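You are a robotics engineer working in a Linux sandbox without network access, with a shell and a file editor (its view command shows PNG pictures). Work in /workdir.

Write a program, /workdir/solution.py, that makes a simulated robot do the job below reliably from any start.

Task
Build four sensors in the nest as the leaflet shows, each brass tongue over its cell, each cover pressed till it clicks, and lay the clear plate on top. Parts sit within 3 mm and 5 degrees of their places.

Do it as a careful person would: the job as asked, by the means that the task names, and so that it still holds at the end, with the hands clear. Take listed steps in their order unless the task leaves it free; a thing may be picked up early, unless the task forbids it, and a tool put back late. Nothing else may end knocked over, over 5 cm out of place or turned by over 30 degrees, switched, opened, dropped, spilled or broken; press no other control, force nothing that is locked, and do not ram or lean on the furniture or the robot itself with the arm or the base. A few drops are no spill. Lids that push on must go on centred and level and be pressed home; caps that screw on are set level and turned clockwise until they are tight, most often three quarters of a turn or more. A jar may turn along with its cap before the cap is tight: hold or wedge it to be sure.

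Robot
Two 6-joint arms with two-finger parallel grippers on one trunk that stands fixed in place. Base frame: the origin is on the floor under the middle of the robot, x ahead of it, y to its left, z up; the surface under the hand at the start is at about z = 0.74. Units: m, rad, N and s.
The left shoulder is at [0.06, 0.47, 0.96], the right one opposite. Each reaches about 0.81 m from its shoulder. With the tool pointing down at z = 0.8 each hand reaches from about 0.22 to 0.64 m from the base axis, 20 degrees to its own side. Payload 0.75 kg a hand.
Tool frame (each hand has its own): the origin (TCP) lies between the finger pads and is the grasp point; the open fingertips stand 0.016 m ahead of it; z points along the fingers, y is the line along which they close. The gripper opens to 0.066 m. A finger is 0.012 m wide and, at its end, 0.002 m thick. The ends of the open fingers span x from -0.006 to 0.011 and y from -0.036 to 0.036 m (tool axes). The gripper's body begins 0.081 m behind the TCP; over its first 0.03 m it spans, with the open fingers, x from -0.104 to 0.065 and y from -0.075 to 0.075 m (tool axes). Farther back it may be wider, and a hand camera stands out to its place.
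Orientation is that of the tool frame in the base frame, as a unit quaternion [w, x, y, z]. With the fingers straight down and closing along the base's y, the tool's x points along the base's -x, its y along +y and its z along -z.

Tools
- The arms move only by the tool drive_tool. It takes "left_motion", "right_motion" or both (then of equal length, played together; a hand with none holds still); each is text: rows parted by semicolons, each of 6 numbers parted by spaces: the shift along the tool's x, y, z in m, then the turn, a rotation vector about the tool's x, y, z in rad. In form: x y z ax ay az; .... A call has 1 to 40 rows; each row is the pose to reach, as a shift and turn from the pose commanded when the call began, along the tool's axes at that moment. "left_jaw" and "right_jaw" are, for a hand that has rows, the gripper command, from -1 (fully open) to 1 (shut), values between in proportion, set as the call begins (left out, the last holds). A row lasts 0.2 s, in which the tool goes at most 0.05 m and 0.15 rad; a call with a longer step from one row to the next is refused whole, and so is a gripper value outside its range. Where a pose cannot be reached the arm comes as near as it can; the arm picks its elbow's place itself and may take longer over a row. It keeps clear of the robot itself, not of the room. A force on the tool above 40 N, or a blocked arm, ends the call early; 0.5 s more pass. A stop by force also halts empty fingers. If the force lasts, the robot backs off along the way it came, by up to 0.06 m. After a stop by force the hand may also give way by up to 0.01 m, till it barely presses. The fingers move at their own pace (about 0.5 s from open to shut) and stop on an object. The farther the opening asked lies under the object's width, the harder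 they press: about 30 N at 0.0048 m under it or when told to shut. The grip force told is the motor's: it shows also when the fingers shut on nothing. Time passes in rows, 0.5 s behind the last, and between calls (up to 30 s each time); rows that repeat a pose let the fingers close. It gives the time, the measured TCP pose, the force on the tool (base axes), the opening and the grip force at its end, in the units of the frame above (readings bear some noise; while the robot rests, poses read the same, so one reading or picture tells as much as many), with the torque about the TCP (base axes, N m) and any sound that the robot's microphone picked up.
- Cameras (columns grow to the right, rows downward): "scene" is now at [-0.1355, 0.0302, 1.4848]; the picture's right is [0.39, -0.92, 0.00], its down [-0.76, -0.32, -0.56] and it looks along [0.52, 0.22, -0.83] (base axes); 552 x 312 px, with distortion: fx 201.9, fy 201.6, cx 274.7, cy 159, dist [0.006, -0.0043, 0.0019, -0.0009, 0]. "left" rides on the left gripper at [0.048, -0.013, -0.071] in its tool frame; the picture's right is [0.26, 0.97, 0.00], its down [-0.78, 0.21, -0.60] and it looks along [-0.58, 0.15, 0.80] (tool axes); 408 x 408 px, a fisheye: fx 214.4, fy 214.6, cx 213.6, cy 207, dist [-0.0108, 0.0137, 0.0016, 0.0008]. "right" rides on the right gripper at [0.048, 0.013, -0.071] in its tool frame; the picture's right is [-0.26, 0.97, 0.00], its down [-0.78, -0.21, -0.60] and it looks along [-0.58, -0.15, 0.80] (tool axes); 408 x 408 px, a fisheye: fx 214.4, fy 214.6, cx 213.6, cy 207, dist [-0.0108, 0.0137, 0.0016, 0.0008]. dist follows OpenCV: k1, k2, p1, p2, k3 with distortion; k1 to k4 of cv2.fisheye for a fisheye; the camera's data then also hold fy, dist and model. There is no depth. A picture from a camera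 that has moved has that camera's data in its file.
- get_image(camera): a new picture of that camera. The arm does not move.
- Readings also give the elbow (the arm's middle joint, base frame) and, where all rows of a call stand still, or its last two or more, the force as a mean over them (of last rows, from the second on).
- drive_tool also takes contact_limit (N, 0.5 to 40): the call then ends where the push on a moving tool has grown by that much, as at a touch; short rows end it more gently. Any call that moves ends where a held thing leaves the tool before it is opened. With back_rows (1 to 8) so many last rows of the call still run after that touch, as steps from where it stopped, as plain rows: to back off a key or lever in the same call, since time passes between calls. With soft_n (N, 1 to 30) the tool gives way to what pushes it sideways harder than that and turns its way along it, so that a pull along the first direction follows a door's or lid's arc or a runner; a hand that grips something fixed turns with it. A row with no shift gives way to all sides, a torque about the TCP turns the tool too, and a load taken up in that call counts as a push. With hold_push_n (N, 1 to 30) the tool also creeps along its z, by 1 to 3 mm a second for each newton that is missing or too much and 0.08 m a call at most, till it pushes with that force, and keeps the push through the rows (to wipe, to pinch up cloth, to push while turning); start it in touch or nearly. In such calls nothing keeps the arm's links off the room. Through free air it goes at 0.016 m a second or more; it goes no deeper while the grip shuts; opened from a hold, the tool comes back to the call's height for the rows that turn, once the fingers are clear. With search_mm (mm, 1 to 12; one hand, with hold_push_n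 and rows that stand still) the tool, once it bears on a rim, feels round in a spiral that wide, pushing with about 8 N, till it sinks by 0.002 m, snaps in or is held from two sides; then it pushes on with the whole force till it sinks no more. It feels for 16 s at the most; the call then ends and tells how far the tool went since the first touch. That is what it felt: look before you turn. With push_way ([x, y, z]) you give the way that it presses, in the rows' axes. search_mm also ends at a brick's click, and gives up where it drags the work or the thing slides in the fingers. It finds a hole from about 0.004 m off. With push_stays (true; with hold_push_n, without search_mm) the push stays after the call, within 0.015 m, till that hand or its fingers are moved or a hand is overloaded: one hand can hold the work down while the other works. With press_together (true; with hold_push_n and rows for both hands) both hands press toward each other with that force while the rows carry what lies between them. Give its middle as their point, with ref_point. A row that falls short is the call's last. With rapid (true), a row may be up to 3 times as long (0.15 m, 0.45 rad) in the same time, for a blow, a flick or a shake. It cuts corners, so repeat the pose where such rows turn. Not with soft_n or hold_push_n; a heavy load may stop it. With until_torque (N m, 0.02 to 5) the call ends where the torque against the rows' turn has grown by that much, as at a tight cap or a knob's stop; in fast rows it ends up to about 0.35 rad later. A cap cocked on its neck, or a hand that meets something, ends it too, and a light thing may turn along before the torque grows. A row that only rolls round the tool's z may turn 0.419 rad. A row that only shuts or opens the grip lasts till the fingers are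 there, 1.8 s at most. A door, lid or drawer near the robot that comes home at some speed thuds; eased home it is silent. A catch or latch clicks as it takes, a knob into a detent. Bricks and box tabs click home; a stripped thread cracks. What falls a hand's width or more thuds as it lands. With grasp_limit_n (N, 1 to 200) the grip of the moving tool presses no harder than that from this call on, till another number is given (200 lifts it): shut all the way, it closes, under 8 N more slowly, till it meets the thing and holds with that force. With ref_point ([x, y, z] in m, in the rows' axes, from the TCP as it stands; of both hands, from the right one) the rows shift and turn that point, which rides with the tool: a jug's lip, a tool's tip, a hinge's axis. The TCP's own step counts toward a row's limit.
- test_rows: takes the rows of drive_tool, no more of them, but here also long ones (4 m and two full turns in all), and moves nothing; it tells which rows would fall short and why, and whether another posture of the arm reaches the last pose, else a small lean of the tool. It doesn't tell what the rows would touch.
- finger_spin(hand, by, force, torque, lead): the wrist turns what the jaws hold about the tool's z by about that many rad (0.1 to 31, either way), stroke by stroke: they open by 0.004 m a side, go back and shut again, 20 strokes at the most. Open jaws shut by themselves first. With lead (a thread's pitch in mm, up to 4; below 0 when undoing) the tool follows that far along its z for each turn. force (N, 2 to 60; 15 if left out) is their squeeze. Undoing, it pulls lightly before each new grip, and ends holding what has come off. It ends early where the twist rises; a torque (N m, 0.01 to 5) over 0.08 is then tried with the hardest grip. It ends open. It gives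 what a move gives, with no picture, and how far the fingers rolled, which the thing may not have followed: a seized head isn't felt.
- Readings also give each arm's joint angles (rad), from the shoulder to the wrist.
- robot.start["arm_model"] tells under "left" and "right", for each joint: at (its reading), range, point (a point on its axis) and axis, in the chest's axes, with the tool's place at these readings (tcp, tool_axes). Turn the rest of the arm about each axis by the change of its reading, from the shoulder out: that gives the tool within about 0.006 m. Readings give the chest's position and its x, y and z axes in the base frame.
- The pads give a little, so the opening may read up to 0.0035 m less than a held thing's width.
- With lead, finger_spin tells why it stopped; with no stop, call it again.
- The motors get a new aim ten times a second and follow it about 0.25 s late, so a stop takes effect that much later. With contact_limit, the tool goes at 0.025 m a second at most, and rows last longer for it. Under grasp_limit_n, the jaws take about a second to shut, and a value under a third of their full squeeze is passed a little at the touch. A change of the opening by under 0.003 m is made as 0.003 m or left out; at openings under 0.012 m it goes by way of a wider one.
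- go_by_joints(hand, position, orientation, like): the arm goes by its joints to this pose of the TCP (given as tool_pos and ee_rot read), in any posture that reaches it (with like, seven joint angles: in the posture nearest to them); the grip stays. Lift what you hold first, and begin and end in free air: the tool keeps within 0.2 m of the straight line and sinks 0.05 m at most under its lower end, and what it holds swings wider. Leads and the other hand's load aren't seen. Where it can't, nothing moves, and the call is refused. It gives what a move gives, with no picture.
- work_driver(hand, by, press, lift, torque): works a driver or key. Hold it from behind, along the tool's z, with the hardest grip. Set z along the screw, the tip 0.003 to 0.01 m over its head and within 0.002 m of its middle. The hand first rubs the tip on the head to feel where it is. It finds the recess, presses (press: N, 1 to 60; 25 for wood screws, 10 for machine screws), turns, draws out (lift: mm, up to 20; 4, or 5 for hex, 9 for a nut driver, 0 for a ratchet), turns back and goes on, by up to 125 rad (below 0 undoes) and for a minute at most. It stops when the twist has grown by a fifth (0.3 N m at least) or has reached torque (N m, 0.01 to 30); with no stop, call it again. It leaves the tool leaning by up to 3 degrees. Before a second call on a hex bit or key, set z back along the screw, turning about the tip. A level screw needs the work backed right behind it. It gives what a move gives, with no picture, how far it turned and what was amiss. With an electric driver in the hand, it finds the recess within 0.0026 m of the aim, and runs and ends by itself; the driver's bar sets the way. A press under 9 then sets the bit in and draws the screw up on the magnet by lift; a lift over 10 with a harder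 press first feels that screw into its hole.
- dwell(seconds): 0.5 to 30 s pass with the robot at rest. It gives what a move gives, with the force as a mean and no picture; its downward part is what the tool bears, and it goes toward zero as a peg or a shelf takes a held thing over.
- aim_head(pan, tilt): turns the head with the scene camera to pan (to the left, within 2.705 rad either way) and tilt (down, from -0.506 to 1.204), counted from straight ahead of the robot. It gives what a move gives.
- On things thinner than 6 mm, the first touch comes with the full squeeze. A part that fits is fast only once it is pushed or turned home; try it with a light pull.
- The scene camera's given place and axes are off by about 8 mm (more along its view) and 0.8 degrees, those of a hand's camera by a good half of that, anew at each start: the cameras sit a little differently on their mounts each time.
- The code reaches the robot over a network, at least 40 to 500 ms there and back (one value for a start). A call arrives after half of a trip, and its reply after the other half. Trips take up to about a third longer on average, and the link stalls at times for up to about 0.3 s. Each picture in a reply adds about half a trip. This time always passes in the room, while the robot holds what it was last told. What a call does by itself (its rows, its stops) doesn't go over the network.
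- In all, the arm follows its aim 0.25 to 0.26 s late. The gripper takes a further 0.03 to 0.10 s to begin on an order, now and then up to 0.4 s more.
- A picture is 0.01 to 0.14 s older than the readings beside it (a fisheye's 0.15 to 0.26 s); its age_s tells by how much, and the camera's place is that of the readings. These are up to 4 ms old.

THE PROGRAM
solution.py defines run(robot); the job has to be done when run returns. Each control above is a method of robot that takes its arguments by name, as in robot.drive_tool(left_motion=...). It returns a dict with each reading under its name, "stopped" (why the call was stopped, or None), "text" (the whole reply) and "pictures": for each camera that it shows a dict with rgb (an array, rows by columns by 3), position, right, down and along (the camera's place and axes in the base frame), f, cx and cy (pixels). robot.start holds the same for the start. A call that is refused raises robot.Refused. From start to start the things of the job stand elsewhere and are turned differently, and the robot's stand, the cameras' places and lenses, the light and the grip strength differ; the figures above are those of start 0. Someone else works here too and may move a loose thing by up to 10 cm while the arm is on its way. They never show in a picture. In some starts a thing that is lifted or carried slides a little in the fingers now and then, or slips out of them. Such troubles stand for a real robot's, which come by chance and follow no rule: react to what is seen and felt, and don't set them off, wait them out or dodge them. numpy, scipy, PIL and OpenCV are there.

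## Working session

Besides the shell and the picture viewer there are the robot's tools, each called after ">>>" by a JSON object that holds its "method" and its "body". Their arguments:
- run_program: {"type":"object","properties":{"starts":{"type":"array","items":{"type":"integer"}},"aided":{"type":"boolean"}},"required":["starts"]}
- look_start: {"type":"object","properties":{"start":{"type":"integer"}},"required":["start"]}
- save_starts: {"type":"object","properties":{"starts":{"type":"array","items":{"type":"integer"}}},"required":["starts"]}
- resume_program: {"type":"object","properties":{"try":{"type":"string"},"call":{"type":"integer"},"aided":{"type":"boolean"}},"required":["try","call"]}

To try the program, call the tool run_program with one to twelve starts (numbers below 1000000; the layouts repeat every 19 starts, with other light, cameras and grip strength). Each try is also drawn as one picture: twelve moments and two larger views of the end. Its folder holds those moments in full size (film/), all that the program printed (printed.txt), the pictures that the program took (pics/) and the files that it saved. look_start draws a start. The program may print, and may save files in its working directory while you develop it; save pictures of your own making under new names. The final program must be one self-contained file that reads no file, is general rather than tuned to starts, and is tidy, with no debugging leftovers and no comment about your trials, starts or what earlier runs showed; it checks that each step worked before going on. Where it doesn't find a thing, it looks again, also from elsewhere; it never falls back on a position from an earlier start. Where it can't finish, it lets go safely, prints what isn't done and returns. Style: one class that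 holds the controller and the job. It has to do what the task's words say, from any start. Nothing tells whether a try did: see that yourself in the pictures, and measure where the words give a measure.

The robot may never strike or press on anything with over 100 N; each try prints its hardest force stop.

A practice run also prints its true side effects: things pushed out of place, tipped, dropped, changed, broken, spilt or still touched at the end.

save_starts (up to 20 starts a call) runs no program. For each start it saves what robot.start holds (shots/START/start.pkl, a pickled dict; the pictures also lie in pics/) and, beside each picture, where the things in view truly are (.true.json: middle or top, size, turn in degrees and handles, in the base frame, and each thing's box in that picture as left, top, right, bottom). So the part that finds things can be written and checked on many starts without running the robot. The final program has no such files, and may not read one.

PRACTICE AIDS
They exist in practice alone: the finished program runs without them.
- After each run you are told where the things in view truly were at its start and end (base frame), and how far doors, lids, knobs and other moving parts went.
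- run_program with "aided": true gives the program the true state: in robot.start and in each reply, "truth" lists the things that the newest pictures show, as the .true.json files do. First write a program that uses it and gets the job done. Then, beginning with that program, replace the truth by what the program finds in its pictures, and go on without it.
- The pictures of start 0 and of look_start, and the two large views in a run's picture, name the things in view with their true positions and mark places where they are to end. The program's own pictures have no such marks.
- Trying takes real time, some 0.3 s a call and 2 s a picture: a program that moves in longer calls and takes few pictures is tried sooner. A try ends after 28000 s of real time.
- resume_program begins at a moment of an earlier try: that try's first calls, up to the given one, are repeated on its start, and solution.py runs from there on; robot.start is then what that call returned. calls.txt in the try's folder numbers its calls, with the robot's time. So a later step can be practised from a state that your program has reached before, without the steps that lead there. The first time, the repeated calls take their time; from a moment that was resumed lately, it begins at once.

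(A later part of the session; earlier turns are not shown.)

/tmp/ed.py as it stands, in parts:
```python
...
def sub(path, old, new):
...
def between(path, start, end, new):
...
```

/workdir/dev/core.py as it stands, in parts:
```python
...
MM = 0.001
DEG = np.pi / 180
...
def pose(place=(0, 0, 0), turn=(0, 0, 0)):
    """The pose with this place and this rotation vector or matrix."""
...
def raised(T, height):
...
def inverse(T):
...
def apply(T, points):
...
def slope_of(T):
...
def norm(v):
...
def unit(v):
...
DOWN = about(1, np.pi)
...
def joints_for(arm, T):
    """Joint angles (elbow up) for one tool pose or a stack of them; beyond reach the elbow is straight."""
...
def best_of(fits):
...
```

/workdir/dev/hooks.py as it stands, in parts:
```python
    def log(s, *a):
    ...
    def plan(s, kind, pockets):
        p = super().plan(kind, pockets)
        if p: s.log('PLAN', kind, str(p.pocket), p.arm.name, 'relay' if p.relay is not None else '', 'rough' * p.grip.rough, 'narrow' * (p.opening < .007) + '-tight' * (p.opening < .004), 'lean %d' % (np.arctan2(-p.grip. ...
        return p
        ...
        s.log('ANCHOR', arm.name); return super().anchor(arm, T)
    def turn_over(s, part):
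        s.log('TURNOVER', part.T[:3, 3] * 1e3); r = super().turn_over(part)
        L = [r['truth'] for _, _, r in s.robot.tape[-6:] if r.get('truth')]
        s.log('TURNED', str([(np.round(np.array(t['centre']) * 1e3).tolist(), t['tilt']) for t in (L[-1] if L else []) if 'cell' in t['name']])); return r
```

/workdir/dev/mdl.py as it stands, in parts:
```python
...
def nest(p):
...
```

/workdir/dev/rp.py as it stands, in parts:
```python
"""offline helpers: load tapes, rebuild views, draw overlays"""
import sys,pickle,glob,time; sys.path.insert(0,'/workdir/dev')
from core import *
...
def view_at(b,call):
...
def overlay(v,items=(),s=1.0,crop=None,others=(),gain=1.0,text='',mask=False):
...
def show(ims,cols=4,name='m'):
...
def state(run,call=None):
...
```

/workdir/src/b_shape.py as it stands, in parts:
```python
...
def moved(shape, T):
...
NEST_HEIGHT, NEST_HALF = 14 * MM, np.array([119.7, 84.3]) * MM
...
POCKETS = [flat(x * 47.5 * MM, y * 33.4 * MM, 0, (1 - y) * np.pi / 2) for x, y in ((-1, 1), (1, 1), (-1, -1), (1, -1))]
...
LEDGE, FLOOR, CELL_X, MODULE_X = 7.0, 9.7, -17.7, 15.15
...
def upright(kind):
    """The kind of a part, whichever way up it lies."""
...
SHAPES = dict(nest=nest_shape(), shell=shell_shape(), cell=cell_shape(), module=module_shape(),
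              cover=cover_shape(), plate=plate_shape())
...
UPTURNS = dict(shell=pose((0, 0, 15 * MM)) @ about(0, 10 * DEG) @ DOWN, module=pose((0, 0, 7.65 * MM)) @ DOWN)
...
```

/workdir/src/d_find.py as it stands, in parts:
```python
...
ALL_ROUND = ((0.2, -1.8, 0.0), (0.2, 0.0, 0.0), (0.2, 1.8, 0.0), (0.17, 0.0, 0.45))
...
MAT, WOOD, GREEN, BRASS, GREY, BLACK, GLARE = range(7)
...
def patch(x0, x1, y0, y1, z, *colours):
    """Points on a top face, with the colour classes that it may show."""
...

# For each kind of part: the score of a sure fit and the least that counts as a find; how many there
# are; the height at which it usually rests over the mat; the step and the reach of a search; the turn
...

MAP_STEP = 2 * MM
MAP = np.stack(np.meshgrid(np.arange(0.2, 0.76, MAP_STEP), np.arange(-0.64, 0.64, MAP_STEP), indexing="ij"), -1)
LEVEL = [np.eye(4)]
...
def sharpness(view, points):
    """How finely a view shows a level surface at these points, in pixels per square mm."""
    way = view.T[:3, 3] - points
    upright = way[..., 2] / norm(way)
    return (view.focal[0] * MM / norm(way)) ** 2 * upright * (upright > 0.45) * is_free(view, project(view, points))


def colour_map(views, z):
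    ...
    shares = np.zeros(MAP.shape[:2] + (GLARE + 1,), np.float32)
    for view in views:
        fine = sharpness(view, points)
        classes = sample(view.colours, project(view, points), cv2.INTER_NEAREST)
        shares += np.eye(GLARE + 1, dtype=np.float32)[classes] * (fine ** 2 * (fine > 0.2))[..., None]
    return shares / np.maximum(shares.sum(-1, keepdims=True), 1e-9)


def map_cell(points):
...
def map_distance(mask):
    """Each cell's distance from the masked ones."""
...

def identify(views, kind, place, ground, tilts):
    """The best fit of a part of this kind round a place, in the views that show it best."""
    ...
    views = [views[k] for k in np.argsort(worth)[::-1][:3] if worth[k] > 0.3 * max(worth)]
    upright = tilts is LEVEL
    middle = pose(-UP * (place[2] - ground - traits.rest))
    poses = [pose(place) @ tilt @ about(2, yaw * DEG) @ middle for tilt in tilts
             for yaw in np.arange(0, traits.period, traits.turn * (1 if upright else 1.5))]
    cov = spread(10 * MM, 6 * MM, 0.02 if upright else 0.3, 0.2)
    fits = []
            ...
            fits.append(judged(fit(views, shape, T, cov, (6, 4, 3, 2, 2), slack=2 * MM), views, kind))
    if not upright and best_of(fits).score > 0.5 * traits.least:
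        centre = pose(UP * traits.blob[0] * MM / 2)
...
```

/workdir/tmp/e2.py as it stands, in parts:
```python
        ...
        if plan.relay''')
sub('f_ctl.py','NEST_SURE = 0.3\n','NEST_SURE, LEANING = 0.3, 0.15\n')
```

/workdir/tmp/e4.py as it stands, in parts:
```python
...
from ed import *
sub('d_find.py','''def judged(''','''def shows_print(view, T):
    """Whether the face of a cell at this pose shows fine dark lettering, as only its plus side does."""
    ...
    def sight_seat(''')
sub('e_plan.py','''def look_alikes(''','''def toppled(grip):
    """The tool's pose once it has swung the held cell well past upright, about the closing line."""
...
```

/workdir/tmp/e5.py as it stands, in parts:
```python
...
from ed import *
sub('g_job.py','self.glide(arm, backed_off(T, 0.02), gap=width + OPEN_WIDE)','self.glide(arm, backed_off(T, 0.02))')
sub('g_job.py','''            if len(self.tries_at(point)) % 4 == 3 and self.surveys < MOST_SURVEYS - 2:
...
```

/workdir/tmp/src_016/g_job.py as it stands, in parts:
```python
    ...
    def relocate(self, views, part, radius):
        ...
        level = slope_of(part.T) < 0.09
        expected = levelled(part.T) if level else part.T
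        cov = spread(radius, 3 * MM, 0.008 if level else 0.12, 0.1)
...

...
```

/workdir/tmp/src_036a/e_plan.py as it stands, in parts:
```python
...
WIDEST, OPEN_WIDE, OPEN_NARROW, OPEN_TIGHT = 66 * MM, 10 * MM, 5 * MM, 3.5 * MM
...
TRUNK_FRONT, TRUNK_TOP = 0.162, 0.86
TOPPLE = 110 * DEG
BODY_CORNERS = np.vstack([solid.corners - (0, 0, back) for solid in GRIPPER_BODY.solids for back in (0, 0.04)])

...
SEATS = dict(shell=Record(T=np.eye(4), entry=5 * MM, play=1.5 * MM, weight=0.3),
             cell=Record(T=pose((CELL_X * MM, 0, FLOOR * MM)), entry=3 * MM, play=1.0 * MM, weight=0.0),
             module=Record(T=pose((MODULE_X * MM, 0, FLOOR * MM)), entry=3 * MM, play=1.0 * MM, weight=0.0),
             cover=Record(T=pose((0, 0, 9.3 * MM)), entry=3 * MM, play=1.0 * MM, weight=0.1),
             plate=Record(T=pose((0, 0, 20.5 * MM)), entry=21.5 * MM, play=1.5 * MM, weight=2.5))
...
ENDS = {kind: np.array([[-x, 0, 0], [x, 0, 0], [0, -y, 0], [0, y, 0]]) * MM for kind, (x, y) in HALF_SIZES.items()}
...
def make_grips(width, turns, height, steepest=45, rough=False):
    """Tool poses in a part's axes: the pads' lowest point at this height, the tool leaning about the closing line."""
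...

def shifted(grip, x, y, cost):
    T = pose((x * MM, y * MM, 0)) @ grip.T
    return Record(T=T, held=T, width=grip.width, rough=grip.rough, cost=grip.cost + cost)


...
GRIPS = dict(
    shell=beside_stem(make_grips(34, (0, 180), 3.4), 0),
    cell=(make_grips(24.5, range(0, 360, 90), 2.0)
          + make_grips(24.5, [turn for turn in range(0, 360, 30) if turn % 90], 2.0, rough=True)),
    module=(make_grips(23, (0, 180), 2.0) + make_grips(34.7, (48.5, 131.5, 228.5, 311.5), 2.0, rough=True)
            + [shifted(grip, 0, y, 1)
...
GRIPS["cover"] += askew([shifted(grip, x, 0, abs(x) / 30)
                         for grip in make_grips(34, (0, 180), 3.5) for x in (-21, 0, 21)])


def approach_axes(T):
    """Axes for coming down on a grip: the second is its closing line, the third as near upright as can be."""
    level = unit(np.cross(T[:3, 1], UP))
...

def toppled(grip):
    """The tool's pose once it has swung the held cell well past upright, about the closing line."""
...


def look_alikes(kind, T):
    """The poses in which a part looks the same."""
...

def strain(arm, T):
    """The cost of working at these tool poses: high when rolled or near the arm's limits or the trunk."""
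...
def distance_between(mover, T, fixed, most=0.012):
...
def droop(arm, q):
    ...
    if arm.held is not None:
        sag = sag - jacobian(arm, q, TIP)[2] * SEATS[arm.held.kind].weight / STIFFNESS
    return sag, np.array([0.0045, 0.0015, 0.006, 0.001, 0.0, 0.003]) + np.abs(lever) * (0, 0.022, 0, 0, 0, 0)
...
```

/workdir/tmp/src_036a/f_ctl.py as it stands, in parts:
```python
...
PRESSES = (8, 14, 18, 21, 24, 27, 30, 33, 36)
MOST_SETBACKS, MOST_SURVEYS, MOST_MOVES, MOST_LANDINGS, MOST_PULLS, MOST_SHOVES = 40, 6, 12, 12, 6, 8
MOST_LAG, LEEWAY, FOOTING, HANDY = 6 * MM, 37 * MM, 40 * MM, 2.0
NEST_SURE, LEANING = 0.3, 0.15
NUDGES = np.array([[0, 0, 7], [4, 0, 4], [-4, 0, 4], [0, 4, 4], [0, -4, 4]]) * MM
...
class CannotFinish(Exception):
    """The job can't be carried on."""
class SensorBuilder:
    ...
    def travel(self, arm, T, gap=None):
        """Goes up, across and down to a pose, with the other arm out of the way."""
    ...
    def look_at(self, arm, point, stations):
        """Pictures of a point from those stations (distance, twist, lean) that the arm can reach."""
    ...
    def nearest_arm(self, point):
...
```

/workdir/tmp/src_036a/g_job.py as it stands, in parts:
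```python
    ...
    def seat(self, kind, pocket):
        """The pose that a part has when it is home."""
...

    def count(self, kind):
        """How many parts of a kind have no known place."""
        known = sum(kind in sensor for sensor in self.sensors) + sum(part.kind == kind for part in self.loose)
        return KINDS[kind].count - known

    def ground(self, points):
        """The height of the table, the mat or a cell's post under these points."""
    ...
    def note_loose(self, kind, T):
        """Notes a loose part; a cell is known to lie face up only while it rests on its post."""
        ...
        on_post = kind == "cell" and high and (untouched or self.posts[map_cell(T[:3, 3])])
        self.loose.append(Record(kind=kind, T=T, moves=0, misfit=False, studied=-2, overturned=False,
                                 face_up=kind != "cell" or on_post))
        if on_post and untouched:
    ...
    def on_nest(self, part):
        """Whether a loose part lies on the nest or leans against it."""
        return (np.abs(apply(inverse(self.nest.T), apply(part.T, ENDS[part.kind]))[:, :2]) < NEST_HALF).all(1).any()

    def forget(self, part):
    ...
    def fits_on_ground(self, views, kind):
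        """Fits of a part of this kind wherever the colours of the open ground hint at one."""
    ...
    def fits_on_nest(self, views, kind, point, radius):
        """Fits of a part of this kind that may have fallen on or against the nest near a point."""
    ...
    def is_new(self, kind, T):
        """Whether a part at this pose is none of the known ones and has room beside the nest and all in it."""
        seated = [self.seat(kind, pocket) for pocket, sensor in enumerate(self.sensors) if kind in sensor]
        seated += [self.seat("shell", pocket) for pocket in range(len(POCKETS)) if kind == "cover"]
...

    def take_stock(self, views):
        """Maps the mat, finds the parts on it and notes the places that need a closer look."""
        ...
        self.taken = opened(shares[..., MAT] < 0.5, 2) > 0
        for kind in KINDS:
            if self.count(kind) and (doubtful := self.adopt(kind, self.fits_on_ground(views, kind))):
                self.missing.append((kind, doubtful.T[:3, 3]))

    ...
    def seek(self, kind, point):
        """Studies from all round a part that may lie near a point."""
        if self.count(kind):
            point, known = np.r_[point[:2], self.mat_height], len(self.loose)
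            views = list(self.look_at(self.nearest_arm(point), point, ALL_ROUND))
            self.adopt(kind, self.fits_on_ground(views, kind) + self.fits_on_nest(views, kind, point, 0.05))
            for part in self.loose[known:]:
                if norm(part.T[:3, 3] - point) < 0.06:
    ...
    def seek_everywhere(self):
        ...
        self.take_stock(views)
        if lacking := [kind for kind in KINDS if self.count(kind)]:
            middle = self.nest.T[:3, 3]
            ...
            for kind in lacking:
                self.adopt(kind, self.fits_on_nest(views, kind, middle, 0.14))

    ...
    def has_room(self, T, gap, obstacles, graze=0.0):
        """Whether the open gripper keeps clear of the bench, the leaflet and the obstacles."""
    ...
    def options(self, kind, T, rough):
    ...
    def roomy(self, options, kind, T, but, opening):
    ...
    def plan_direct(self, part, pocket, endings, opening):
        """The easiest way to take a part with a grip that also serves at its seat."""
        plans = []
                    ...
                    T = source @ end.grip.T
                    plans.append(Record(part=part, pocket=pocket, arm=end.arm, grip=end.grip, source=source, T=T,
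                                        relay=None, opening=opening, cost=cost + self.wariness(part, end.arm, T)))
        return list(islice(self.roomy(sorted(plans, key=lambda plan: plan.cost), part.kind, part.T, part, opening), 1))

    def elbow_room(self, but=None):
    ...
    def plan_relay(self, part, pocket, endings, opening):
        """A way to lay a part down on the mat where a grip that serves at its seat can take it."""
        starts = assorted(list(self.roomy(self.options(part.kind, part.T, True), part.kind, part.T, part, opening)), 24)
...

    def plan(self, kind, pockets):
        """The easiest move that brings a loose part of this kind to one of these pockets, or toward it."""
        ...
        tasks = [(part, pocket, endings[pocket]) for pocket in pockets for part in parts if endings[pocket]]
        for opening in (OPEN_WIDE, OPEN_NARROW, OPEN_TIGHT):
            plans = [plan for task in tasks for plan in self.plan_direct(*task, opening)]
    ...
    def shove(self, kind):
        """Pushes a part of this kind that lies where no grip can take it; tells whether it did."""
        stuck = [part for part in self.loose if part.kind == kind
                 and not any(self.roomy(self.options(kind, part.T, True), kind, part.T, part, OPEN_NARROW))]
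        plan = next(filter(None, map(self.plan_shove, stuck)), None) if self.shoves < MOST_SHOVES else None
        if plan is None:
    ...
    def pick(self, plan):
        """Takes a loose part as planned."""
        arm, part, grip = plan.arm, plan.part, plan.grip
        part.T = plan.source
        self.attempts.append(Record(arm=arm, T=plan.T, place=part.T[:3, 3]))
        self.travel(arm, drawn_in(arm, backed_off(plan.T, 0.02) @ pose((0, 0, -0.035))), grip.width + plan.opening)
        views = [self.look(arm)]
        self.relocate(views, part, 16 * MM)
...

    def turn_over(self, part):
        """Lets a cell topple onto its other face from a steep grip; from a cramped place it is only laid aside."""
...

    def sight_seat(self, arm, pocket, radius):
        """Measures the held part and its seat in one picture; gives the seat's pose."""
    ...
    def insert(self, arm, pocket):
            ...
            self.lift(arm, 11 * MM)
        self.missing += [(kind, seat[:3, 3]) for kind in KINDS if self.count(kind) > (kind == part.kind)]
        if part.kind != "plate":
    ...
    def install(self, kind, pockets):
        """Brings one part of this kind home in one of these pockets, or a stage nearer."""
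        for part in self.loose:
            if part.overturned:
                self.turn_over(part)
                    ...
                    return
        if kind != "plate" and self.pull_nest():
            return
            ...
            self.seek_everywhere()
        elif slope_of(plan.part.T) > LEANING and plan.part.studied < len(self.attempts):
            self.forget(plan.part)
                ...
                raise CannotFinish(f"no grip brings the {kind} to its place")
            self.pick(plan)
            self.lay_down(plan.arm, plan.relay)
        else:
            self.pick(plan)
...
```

View /workdir/tmp/m.png

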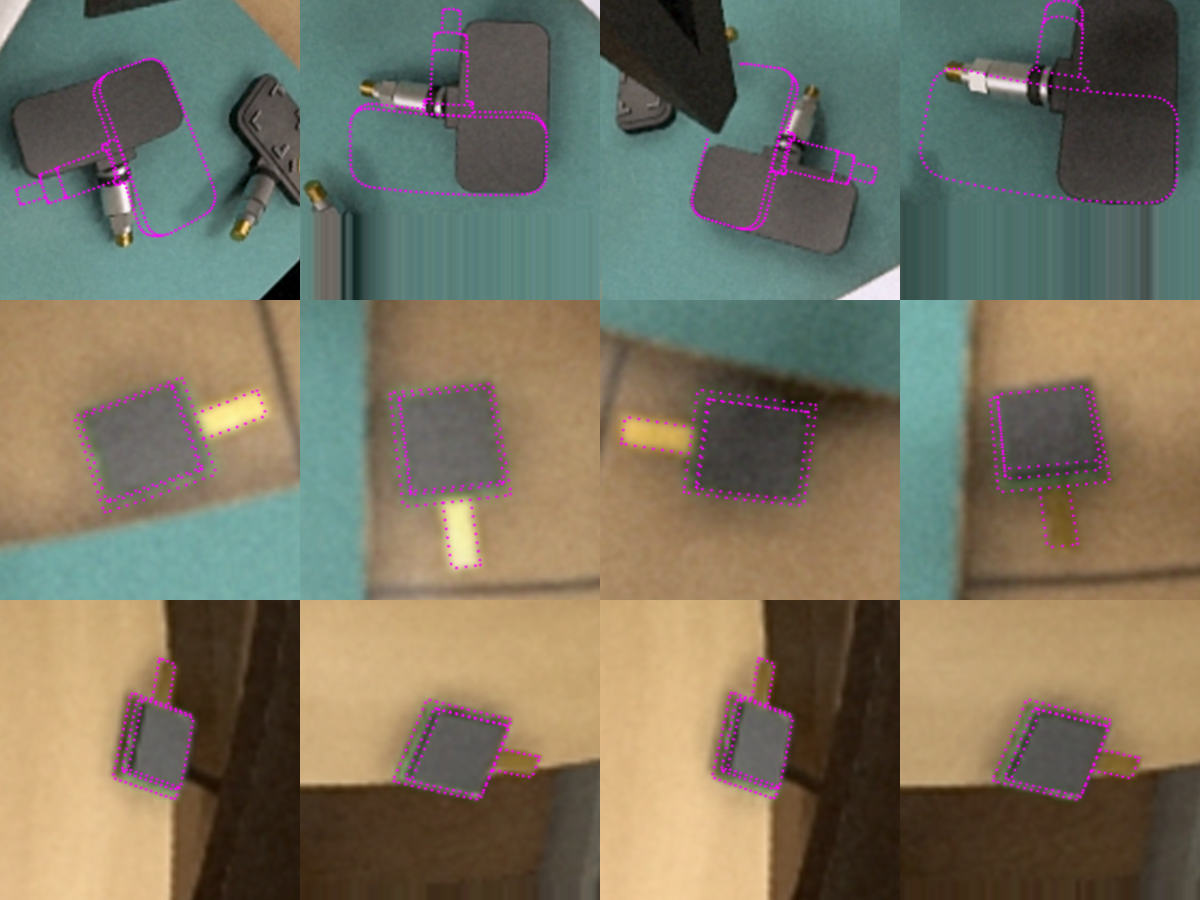

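```bash
cd /workdir; cat > tmp/e.py <<'EOF'
import sys; sys.path.insert(0,'/workdir/dev')
from ed import *
between('d_find.py','# For each kind of part: the score of a sure fit','MAP_STEP = 2 * MM','''COUNTS = dict(plate=1, shell=4, cover=4, module=4, cell=4)

# For each kind of part: the score of a sure fit and the least that counts as a find; the height at
# which it usually rests over the mat; the step and the reach of a search; the turn after which it
# looks the same and the step of the turns tried; the blob that betrays it (height, inner and outer
# radius, worth of each colour class); its paint.
KINDS = dict(
    plate=Record(sure=0.33, least=0.3, rest=8 * MM, grain=3 * MM, reach=9 * MM, period=180, turn=3,
                 blob=(30, 12, 30, {BLACK: 1}),
                 paint=[patch(-8, 8, -8, 8, 34, BLACK), patch(24, 100, -30, 30, 12, MAT, GREY, WOOD, GLARE),
                        patch(-100, -24, -30, 30, 12, MAT, GREY, WOOD, GLARE)]),
    shell=Record(sure=0.33, least=0.32, rest=0, grain=4 * MM, reach=24 * MM, period=360, turn=10,
                 blob=(8, 15, 50, {BLACK: 1, GREY: 0.6, BRASS: 1}),
                 paint=[patch(-21, -14, -3.5, 3.5, FLOOR, BRASS, WOOD, GLARE), patch(7, 22, -8, 8, FLOOR, BLACK, GREY),
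                        patch(-7, -2, -11, 11, FLOOR, BLACK, GREY)]),
    cover=Record(sure=0.55, least=0.5, rest=0, grain=4 * MM, reach=24 * MM, period=180, turn=10,
                 blob=(11, 15, 46, {GREY: 1, GLARE: 0.9, BLACK: 0.7}),
                 paint=[patch(x - 6, x + 6, -11, 11, 12, GREY, GLARE, BLACK) for x in (-19, 19)]),
    module=Record(sure=0.3, least=0.25, rest=0, grain=2.2 * MM, reach=11 * MM, period=360, turn=15,
                  blob=(5, 12, 28, {GREEN: 1.6, BRASS: 1, GLARE: 0.5, GREY: 0.2}),
                  paint=[patch(-10, 10, y - 0.5, y + 0.5, 5.1, GREEN, GLARE) for y in (-9.3, 9.3)]
                  + [patch(-25, -14, -1, 1, 6, BRASS, WOOD, GLARE)]),
    cell=Record(sure=0.5, least=0.48, rest=8 * MM, grain=2 * MM, reach=10 * MM, period=1, turn=1,
                blob=(12, 10, 21, {GREY: 1, GLARE: 1, BLACK: 1, WOOD: 0.9}),
                paint=[patch(-7, 7, -7, 7, 5, GREY, GLARE, BLACK, WOOD)]))
KINDS["upturned shell"] = Record(**vars(KINDS["shell"]) | dict(
    least=0.42, paint=[patch(x - 3.5, x + 3.5, -3.5, 3.5, 15, BLACK, GREY) for x in (-17.7, 17.7)]))
KINDS["upturned module"] = Record(**vars(KINDS["module"]) | dict(
    least=0.35, blob=(7, 10, 24, {BLACK: 1, GREY: 1}),
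    paint=[patch(-8, 8, -8, 8, 7.65, BLACK, GREY), patch(14, 25, -1, 1, 2, BRASS, WOOD, GLARE)]))

''')
sub('d_find.py','''    for view in views:
        view.blurred.clear()
    return best_of(fits)
''','''    for view in views:
        view.blurred.clear()
    return Record(kind=kind, **vars(best_of(fits)))
''')
sub('d_find.py','''    upright = tilts is LEVEL
''','''    level = tilts is LEVEL
''')
s=open('/workdir/src/d_find.py').read()
a=s.index('def identify'); s=s[:a]+s[a:].replace('if upright','if level').replace('not upright','not level')
s=s.replace('''    upright = way[..., 2] / norm(way)
    return (view.focal[0] * MM / norm(way)) ** 2 * upright * (upright > 0.45)''','''    steep = way[..., 2] / norm(way)
    return (view.focal[0] * MM / norm(way)) ** 2 * steep * (steep > 0.45)''')
open('/workdir/src/d_find.py','w').write(s)

sub('e_plan.py','''TOPPLE = 110 * DEG
''','')
sub('e_plan.py','''def shifted(grip, x, y, cost):
    T = pose((x * MM, y * MM, 0)) @ grip.T
''','''def shifted(grip, x, y, cost, axes=np.eye(4)):
    T = axes @ pose((x * MM, y * MM, 0)) @ grip.T
''')
sub('e_plan.py','''                         for grip in make_grips(34, (0, 180), 3.5) for x in (-21, 0, 21)])
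''','''                         for grip in make_grips(34, (0, 180), 3.5) for x in (-21, 0, 21)])
GRIPS["upturned shell"] = [shifted(grip, np.copysign(21, -grip.T[0, 2]), 0, 0, UPTURNS["shell"] @ raised(DOWN, 7 * MM))
                           for grip in make_grips(34, (0, 180), 2.0, 55)]
GRIPS["upturned module"] = make_grips(23, (0, 180), 2.0, 55) + [grip for grip in GRIPS["module"] if grip.rough]
''')
between('e_plan.py','def toppled(grip):','def look_alikes','''def toppled(kind, grip, swing):
    """The tool's pose once it has swung a part up and over, about the closing line, till just above the ground."""
    T = pose(turn=-unit(grip.T[:3, 1] * (1, 1, 0)) * np.sign(grip.T[2, 0]) * swing)
    return raised(T, -apply(T, SHAPES[kind].at)[:, 2].min()) @ grip.T


''')
sub('e_plan.py','SEATS[arm.held.kind].weight','SEATS[upright(arm.held.kind)].weight')

sub('f_ctl.py','''MOST_SETBACKS, MOST_SURVEYS, MOST_MOVES, MOST_LANDINGS, MOST_PULLS, MOST_SHOVES = 40, 6, 12, 12, 6, 8
''','''MOST_SETBACKS, MOST_SURVEYS, MOST_ATTEMPTS, MOST_LANDINGS, MOST_PULLS, MOST_SHOVES = 40, 6, 100, 12, 6, 8
''')

sub('g_job.py','''        known = sum(kind in sensor for sensor in self.sensors) + sum(part.kind == kind for part in self.loose)
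        return KINDS[kind].count - known
''','''        return COUNTS[kind] - sum(kind in sensor for sensor in self.sensors) - len(self.loose_of(kind))
''')
sub('g_job.py','''    def count(self, kind):''','''    def loose_of(self, kind):
        return [part for part in self.loose if upright(part.kind) == upright(kind)]

    def count(self, kind):''')
sub('g_job.py','''misfit=False, studied=-2, overturned=False,
''','''misfit=False, studied=-2, overturned=kind != upright(kind),
''')
sub('g_job.py','''        return (np.abs(apply(inverse(self.nest.T), apply(part.T, ENDS[part.kind]))[:, :2]) < NEST_HALF).all(1).any()
''','''        ends = apply(inverse(self.nest.T) @ part.T, ENDS[upright(part.kind)])
        return (np.abs(ends[:, :2]) < NEST_HALF).all(1).any()
''')
between('g_job.py','        seated = [self.seat(kind, pocket) for pocket, sensor','    def take_stock','''        seated = [self.seat(upright(kind), k) for k, sensor in enumerate(self.sensors) if upright(kind) in sensor]
        seated += [self.seat("shell", pocket) for pocket in range(len(POCKETS)) if kind == "cover"]
        assembly = moved(self.assembly(), self.nest.T)
        return (all(norm(T[:3, 3] - seat[:3, 3]) > 5 * MM for seat in seated)
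                and not (self.posts[map_cell(T[:3, 3])] and T[2, 3] < self.mat_height + 4 * MM and kind == "cell")
                and all(norm(T[:3, 3] - part.T[:3, 3]) > 0.018 for part in self.loose_of(kind))
                and any(distance_between(SHAPES[kind], pose(nudge) @ T, assembly) > -1 * MM for nudge in NUDGES))

    def adopt(self, views, kind, point=None, radius=0.05):
        """Finds missing parts on the ground, and on the nest near a point; gives the best fit that leaves doubt."""
        fits, doubtful = [], None
        for form in KINDS:
            if form == kind or upright(form) == kind and self.attempts:
                fits += self.fits_on_ground(views, form)
                fits += [] if point is None else self.fits_on_nest(views, form, point, radius)
        for found in sorted(fits, key=lambda result: -result.score):
            if self.count(kind) and found.score > 0.5 * KINDS[found.kind].least and self.is_new(found.kind, found.T):
                if found.score < KINDS[found.kind].least:
                    doubtful = doubtful or found
                else:
                    self.note_loose(found.kind, found.T)
        return doubtful if self.count(kind) else None

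''')
sub('g_job.py','''        for kind in KINDS:
            if self.count(kind) and (doubtful := self.adopt(kind, self.fits_on_ground(views, kind))):
''','''        for kind in COUNTS:
            if self.count(kind) and (doubtful := self.adopt(views, kind)):
''')
sub('g_job.py','''        if self.count(kind):
            point, known = np.r_[point[:2], self.mat_height], len(self.loose)
            views = list(self.look_at(self.nearest_arm(point), point, ALL_ROUND))
            self.adopt(kind, self.fits_on_ground(views, kind) + self.fits_on_nest(views, kind, point, 0.05))
''','''        if self.count(upright(kind)):
            point, known = np.r_[point[:2], self.mat_height], len(self.loose)
            self.adopt(list(self.look_at(self.nearest_arm(point), point, ALL_ROUND)), upright(kind), point)
''')
sub('g_job.py','''[kind for kind in KINDS if self.count(kind)]:''','''[kind for kind in COUNTS if self.count(kind)]:''')
sub('g_job.py','''self.adopt(kind, self.fits_on_nest(views, kind, middle, 0.14))''','''self.adopt(views, kind, middle, 0.14)''')
sub('g_job.py','''for kind in KINDS if self.count(kind) > (kind == part.kind)]''','''for kind in COUNTS if self.count(kind) > (kind == part.kind)]''')
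sub('g_job.py','''                    plans.append(Record(part=part, pocket=pocket, arm=end.arm, grip=end.grip, source=source, T=T,
                                        relay=None, opening=opening, cost=cost + self.wariness(part, end.arm, T)))
''','''                    plans.append(Record(part=part, pocket=pocket, arm=end.arm, grip=end.grip, source=source, T=T,
                                        end=end.T, relay=None, opening=opening,
                                        cost=cost + self.wariness(part, end.arm, T)))
''')
sub('g_job.py','''"""The easiest way to take a part with a grip that also serves at its seat."""''','''"""The easiest way to take a part with a grip that also serves for one of these endings."""''')
sub('g_job.py','''"""A way to lay a part down on the mat where a grip that serves at its seat can take it."""''','''"""A way to lay a part down on the mat where a grip that serves for one of these endings can take it."""''')
between('g_job.py','    def plan(self, kind, pockets):','        for opening in (OPEN_WIDE, OPEN_NARROW, OPEN_TIGHT):','''    def seatings(self, kind, pocket):
        """The grips and tool poses with which a part can be set in its seat."""
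        T = raised(self.seat(kind, pocket), min(SEATS[kind].entry * 0.6, 3 * MM))
        on_seat = next((part for part in self.loose_of(kind) if norm(part.T[:3, 3] - T[:3, 3]) < 0.04), None)
        return list(self.roomy(self.options(kind, T, False), kind, T, on_seat, OPEN_NARROW))

    def topplings(self, part):
        """The steep grips and the tool poses from which a part, once let go, topples onto its other face."""
        places, margin = self.free_places(part.kind)
        places, obstacles, endings = places[margin > 0.6 * margin.max(initial=0)][::5], self.obstacles(but=part), []
        for arm, grip in product(self.arms, GRIPS[part.kind]):
            ways = []
            for swing, drop in product((110 * DEG, 130 * DEG), (5 * MM, 13 * MM, 21 * MM)):
                if abs(grip.T[2, 0]) > 0.6 and not grip.rough:
                    tools = raised(places, drop) @ toppled(part.kind, grip, swing)
                    costs = strain(arm, tools) + 100 * drop + 6 * (130 * DEG - swing)
                    ways += [Record(arm=arm, grip=grip, T=tools[k], cost=costs[k]) for k in np.argsort(costs)[:12]]
            ways = sorted((way for way in ways if way.cost < 13), key=lambda way: way.cost)
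            endings += islice((way for way in ways if self.has_room(way.T, grip.width + 0.016, obstacles)), 1)
        return sorted(endings, key=lambda end: end.cost + end.grip.cost)

    def plan(self, kind, pockets):
        """The easiest move that brings a loose part of this kind to one of these pockets, or toward it."""
        parts = [part for part in self.loose_of(kind) if self.on_nest(part)] or self.loose_of(kind)
        seatings = {pocket: self.seatings(kind, pocket) for pocket in pockets}
        tasks = [(part, pocket, seatings[pocket]) for pocket in pockets for part in parts if not part.overturned]
        tasks += [(part, None, self.topplings(part)) for part in parts if part.overturned]
        tasks = [(part, pocket, endings) for part, pocket, endings in tasks if endings]
''')
sub('g_job.py','''        stuck = [part for part in self.loose if part.kind == kind
                 and not any(self.roomy(self.options(kind, part.T, True), kind, part.T, part, OPEN_NARROW))]
''','''        stuck = [part for part in self.loose_of(kind)
                 if not any(self.roomy(self.options(part.kind, part.T, True), part.kind, part.T, part, OPEN_NARROW))]
''')
sub('g_job.py','''        arm, part, grip = plan.arm, plan.part, plan.grip
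        part.T = plan.source
''','''        arm, part, grip = plan.arm, plan.part, plan.grip
        if len(self.attempts) >= MOST_ATTEMPTS:
            raise CannotFinish(f"no grip brings the {part.kind} to its place")
        part.T = plan.source
''')
between('g_job.py','    def turn_over(self, part):','    def sight_seat','''    def topple(self, arm, T):
        """Swings the held part past upright, lets it go and looks how it has come to lie."""
        part = arm.held
        self.travel(arm, T)
        self.release(arm)
        self.forget(part)
        self.seek(part.kind, part.T[:3, 3])

''')
between('g_job.py','''        for part in self.loose:
            if part.overturned:''','''        if kind != "plate" and self.pull_nest():''','''        for part, pocket in product(self.loose, pockets):
            place = self.seat(kind, pocket)[:3, 3]
            if part.kind == kind and not part.misfit and norm(part.T[:3, 3] - place) < 6 * MM:
                self.confirm(self.nearest_arm(place), part, pocket, [])
                return
''')
between('g_job.py','''        elif slope_of(plan.part.T) > LEANING and plan.part.studied''','''        else:
            self.pick(plan)
            self.insert''','''        elif (slope_of(plan.part.T) > LEANING or plan.part.kind != kind) and plan.part.studied < len(self.attempts):
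            self.forget(plan.part)
            self.seek(kind, plan.part.T[:3, 3])
        elif plan.relay is not None:
            self.pick(plan)
            self.lay_down(plan.arm, plan.relay)
        elif plan.part.overturned:
            self.pick(plan)
            self.topple(plan.arm, plan.end)
''')
EOF
python3 tmp/e.py
python3 - <<'EOF'
p='/workdir/dev/hooks.py'; s=open(p).read()
s=s.replace("""    def turn_over(s, part):
        s.log('TURNOVER', part.T[:3, 3] * 1e3); r = super().turn_over(part)""","""    def topple(s, arm, T):
        kind = upright(arm.held.kind); s.log('TURNOVER', kind, T[:3, 3] * 1e3, 'tool z', T[:3, 2] * 100); r = super().topple(arm, T)""").replace("if 'cell' in t['name']])); return r","if kind in t['name']])); return r")
s=s.replace("s.log('PLAN', kind,","s.log('PLAN', p.part.kind.replace(' ', '_'),")
open(p,'w').write(s)
EOF
python3 dev/build.py dev/hooks.py; python3 dev/lint.py
cat > tmp/t.py <<'EOF'
import sys; sys.path.insert(0,'/workdir/dev')
from rp import *
ims=[]
for run,st,calls,P,kind in (('035_start102',65,(69,71,73,75),(0.444,0.107,.758),'shell'),('026_start60',716,(716,718,720,722),(0.469,-0.378,.755),'module'),('035_start98',620,(613,623),(0.258,-0.522,.755),'module')):
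    b=state(run,st); V=[view_at(b,c) for c in calls]
    if not b.attempts: b.attempts=[Record(arm=None,place=np.zeros(3))]; b.forget(min(b.loose_of(kind),key=lambda p:norm(p.T[:2,3]-(.451,.305))))
    if not b.count(kind): b.forget(min(b.loose_of(kind),key=lambda p:norm(p.T[:2,3]-P[:2])))
    n=len(b.loose); t=time.time(); d=b.adopt(V,kind,np.array(P)); print(run,'t %.0f'%(time.time()-t),[(p.kind,p.T[:3,3],slope_of(p.T)/DEG) for p in b.loose[n:]],d and (d.kind,d.score,d.T[:3,3]))
    for p in b.loose[n:]:
        R=70 if kind=='shell' else 35
        ims+=[overlay(v,[(SHAPES[p.kind],p.T)],150/R,(p.T[:3,3],R),gain=1.2) for v in V]
        t=time.time(); E=b.topplings(p); print(len(E),'t %.0f'%(time.time()-t))
        for e in E[:6]: print('  ',e.arm.name,'lean %d'%(np.arctan2(-e.grip.T[2,0],-e.grip.T[2,2])/DEG),'cost %.1f'%e.cost,e.T[:3,3],e.T[:3,2],joints_for(e.arm,e.T))
        b.loose=[q for q in b.loose if q is p or upright(q.kind)!=kind]
        t=time.time(); pl=b.plan(kind,[k for k in range(4) if kind not in b.sensors[k] and (kind=='shell' or 'shell' in b.sensors[k])]); print('plan t %.0f'%(time.time()-t),pl and (pl.arm.name,pl.cost,pl.relay is not None,pl.opening))
show(ims,4)
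EOF
python3 tmp/t.py
```

```text
2152 lines
unused globals ['run']
unknown self. set() unused methods set() unused attrs set()
long lines []
035_start102 t 84 [('upturned shell', array([0.4033, 0.1586, 0.7477]), np.float64(0.19892635549880971))] None
30 t 0
   right lean -40 cost 2.9 [ 0.3986 -0.2017  0.8139] [-0.8272  0.4427 -0.346 ] [ 0.343   1.0539  1.1338  0.8214  1.8901 -2.3883]
   right lean -39 cost 3.0 [ 0.3944 -0.1789  0.8139] [-0.797   0.4951 -0.346 ] [ 0.3714  1.0369  1.171   0.8859  1.8201 -2.4794]
   right lean -44 cost 2.9 [ 0.3536 -0.1302  0.8152] [ 0.2765 -0.8613 -0.4263] [ 1.1349  1.1273  0.9088 -0.7355  1.9846  2.3512]
   right lean -54 cost 1.9 [ 0.4081 -0.2326  0.8129] [-0.7989  0.5403 -0.2644] [ 0.2498  1.0601  1.192   0.8696  1.9081 -2.5947]
   right lean -45 cost 2.9 [ 0.3883 -0.1814  0.8152] [-0.8002  0.4219 -0.4263] [ 0.3964  0.995   1.1907  0.7986  1.7967 -2.3724]
   right lean -55 cost 2.0 [ 0.3871 -0.1637  0.8129] [-0.6708  0.6929 -0.2644] [ 0.3493  0.9701  1.3982  1.084   1.6563 -2.3309]
plan t 2 ('left', np.float64(10.25192730545997), True, 0.01)
026_start60 t 11 [('upturned module', array([ 0.4737, -0.3802,  0.7332]), np.float64(0.0882684944642005))] None
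6 t 1
   left lean -49 cost 3.0 [0.4527 0.3049 0.7869] [-0.1504  0.8529 -0.5   ] [ 0.6708  1.0609  1.1032 -0.6368  1.8314  2.5359]
   left lean -44 cost 3.8 [0.4528 0.3044 0.7936] [-0.1574  0.8925 -0.4226] [ 0.6812  1.1043  1.0441 -0.6848  1.9205  2.5171]
   left lean -54 cost 2.9 [0.4374 0.2555 0.7881] [ 0.1422  0.8067 -0.5736] [ 0.8221  0.9403  1.2995 -0.7124  1.6026  2.4653]
   left lean -54 cost 3.0 [0.4374 0.2855 0.7748] [ 0.1422  0.8067 -0.5736] [ 0.7805  0.9134  1.418  -0.7402  1.5133  2.5025]
   left lean -39 cost 4.6 [0.4053 0.2556 0.8002] [-0.883  -0.3214 -0.342 ] [ 0.2804  1.1154  1.0576  0.6605  2.0177 -2.5735]
   left lean -49 cost 4.6 [0.4527 0.2849 0.7896] [-0.1504  0.8529 -0.5   ] [ 0.6992  1.1008  1.0065 -0.6259  1.8914  2.5212]
plan t 2 ('right', np.float64(15.263096519240786), True, 0.01)
035_start98 t 9 [] ('upturned module', np.float64(0.3204151061307299), array([ 0.2888, -0.1642,  0.7383]))
```

View /workdir/tmp/m.png

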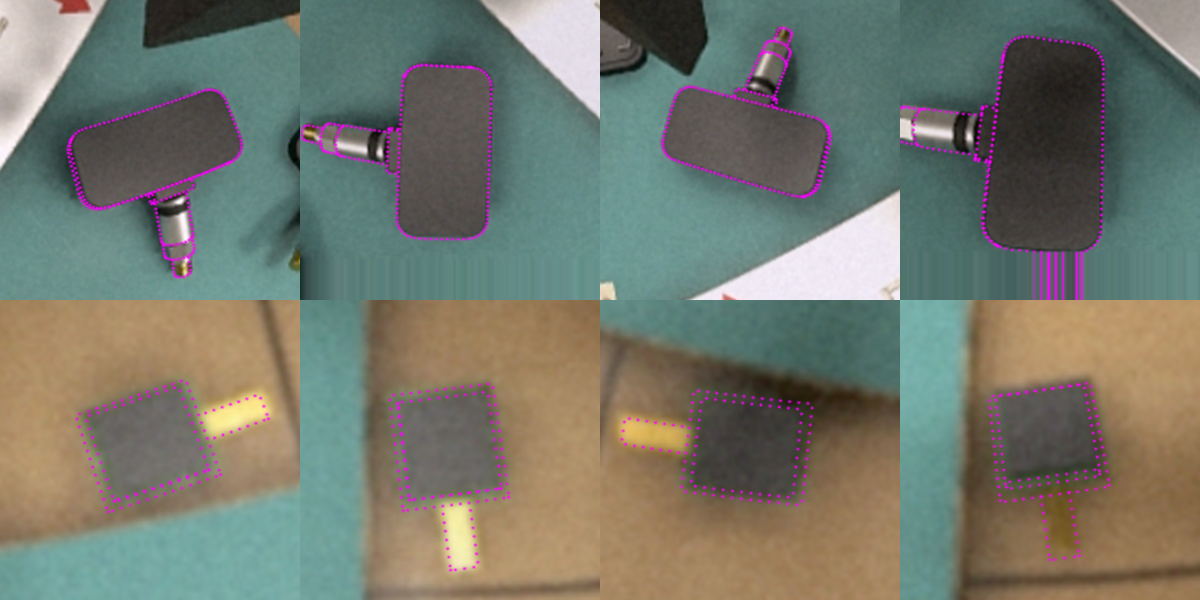

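```bash
cd /workdir; cat > tmp/t.py <<'EOF'
import sys; sys.path.insert(0,'/workdir/dev')
from rp import *
b=state('035_start98',620); V=[view_at(b,c) for c in (613,623)]
print(b.far_edge, MAP[b.mat].min(0), MAP[b.mat].max(0), map_distance(b.mat)[map_cell(np.array([.252,-.515]))])
F=b.fits_on_ground(V,'upturned module'); F.sort(key=lambda f:-f.score); ims=[]
for f in F[:4]:
    print('%.2f'%f.score,f.T[:3,3],slope_of(f.T)/DEG)
    v=max(V,key=lambda v:sharpness(v,f.T[None,:3,3])[0]); ims+=[overlay(v,[],150/35,(f.T[:3,3],35),gain=1.2),overlay(v,[(SHAPES[f.kind],f.T)],150/35,(f.T[:3,3],35),gain=1.2)]
show(ims,4)
EOF
python3 tmp/t.py
```

```text
0.6370000000000003 [ 0.296 -0.36 ] [0.622 0.434] 0.16466358
0.32 [ 0.2888 -0.1642  0.7383] 56.52657725486704
0.23 [ 0.2912 -0.2534  0.766 ] 52.85948070572739
0.23 [ 0.2818 -0.1595  0.7456] 0.02475857138469219
0.22 [ 0.2602 -0.1835  0.7502] 0.021473637033269856
```

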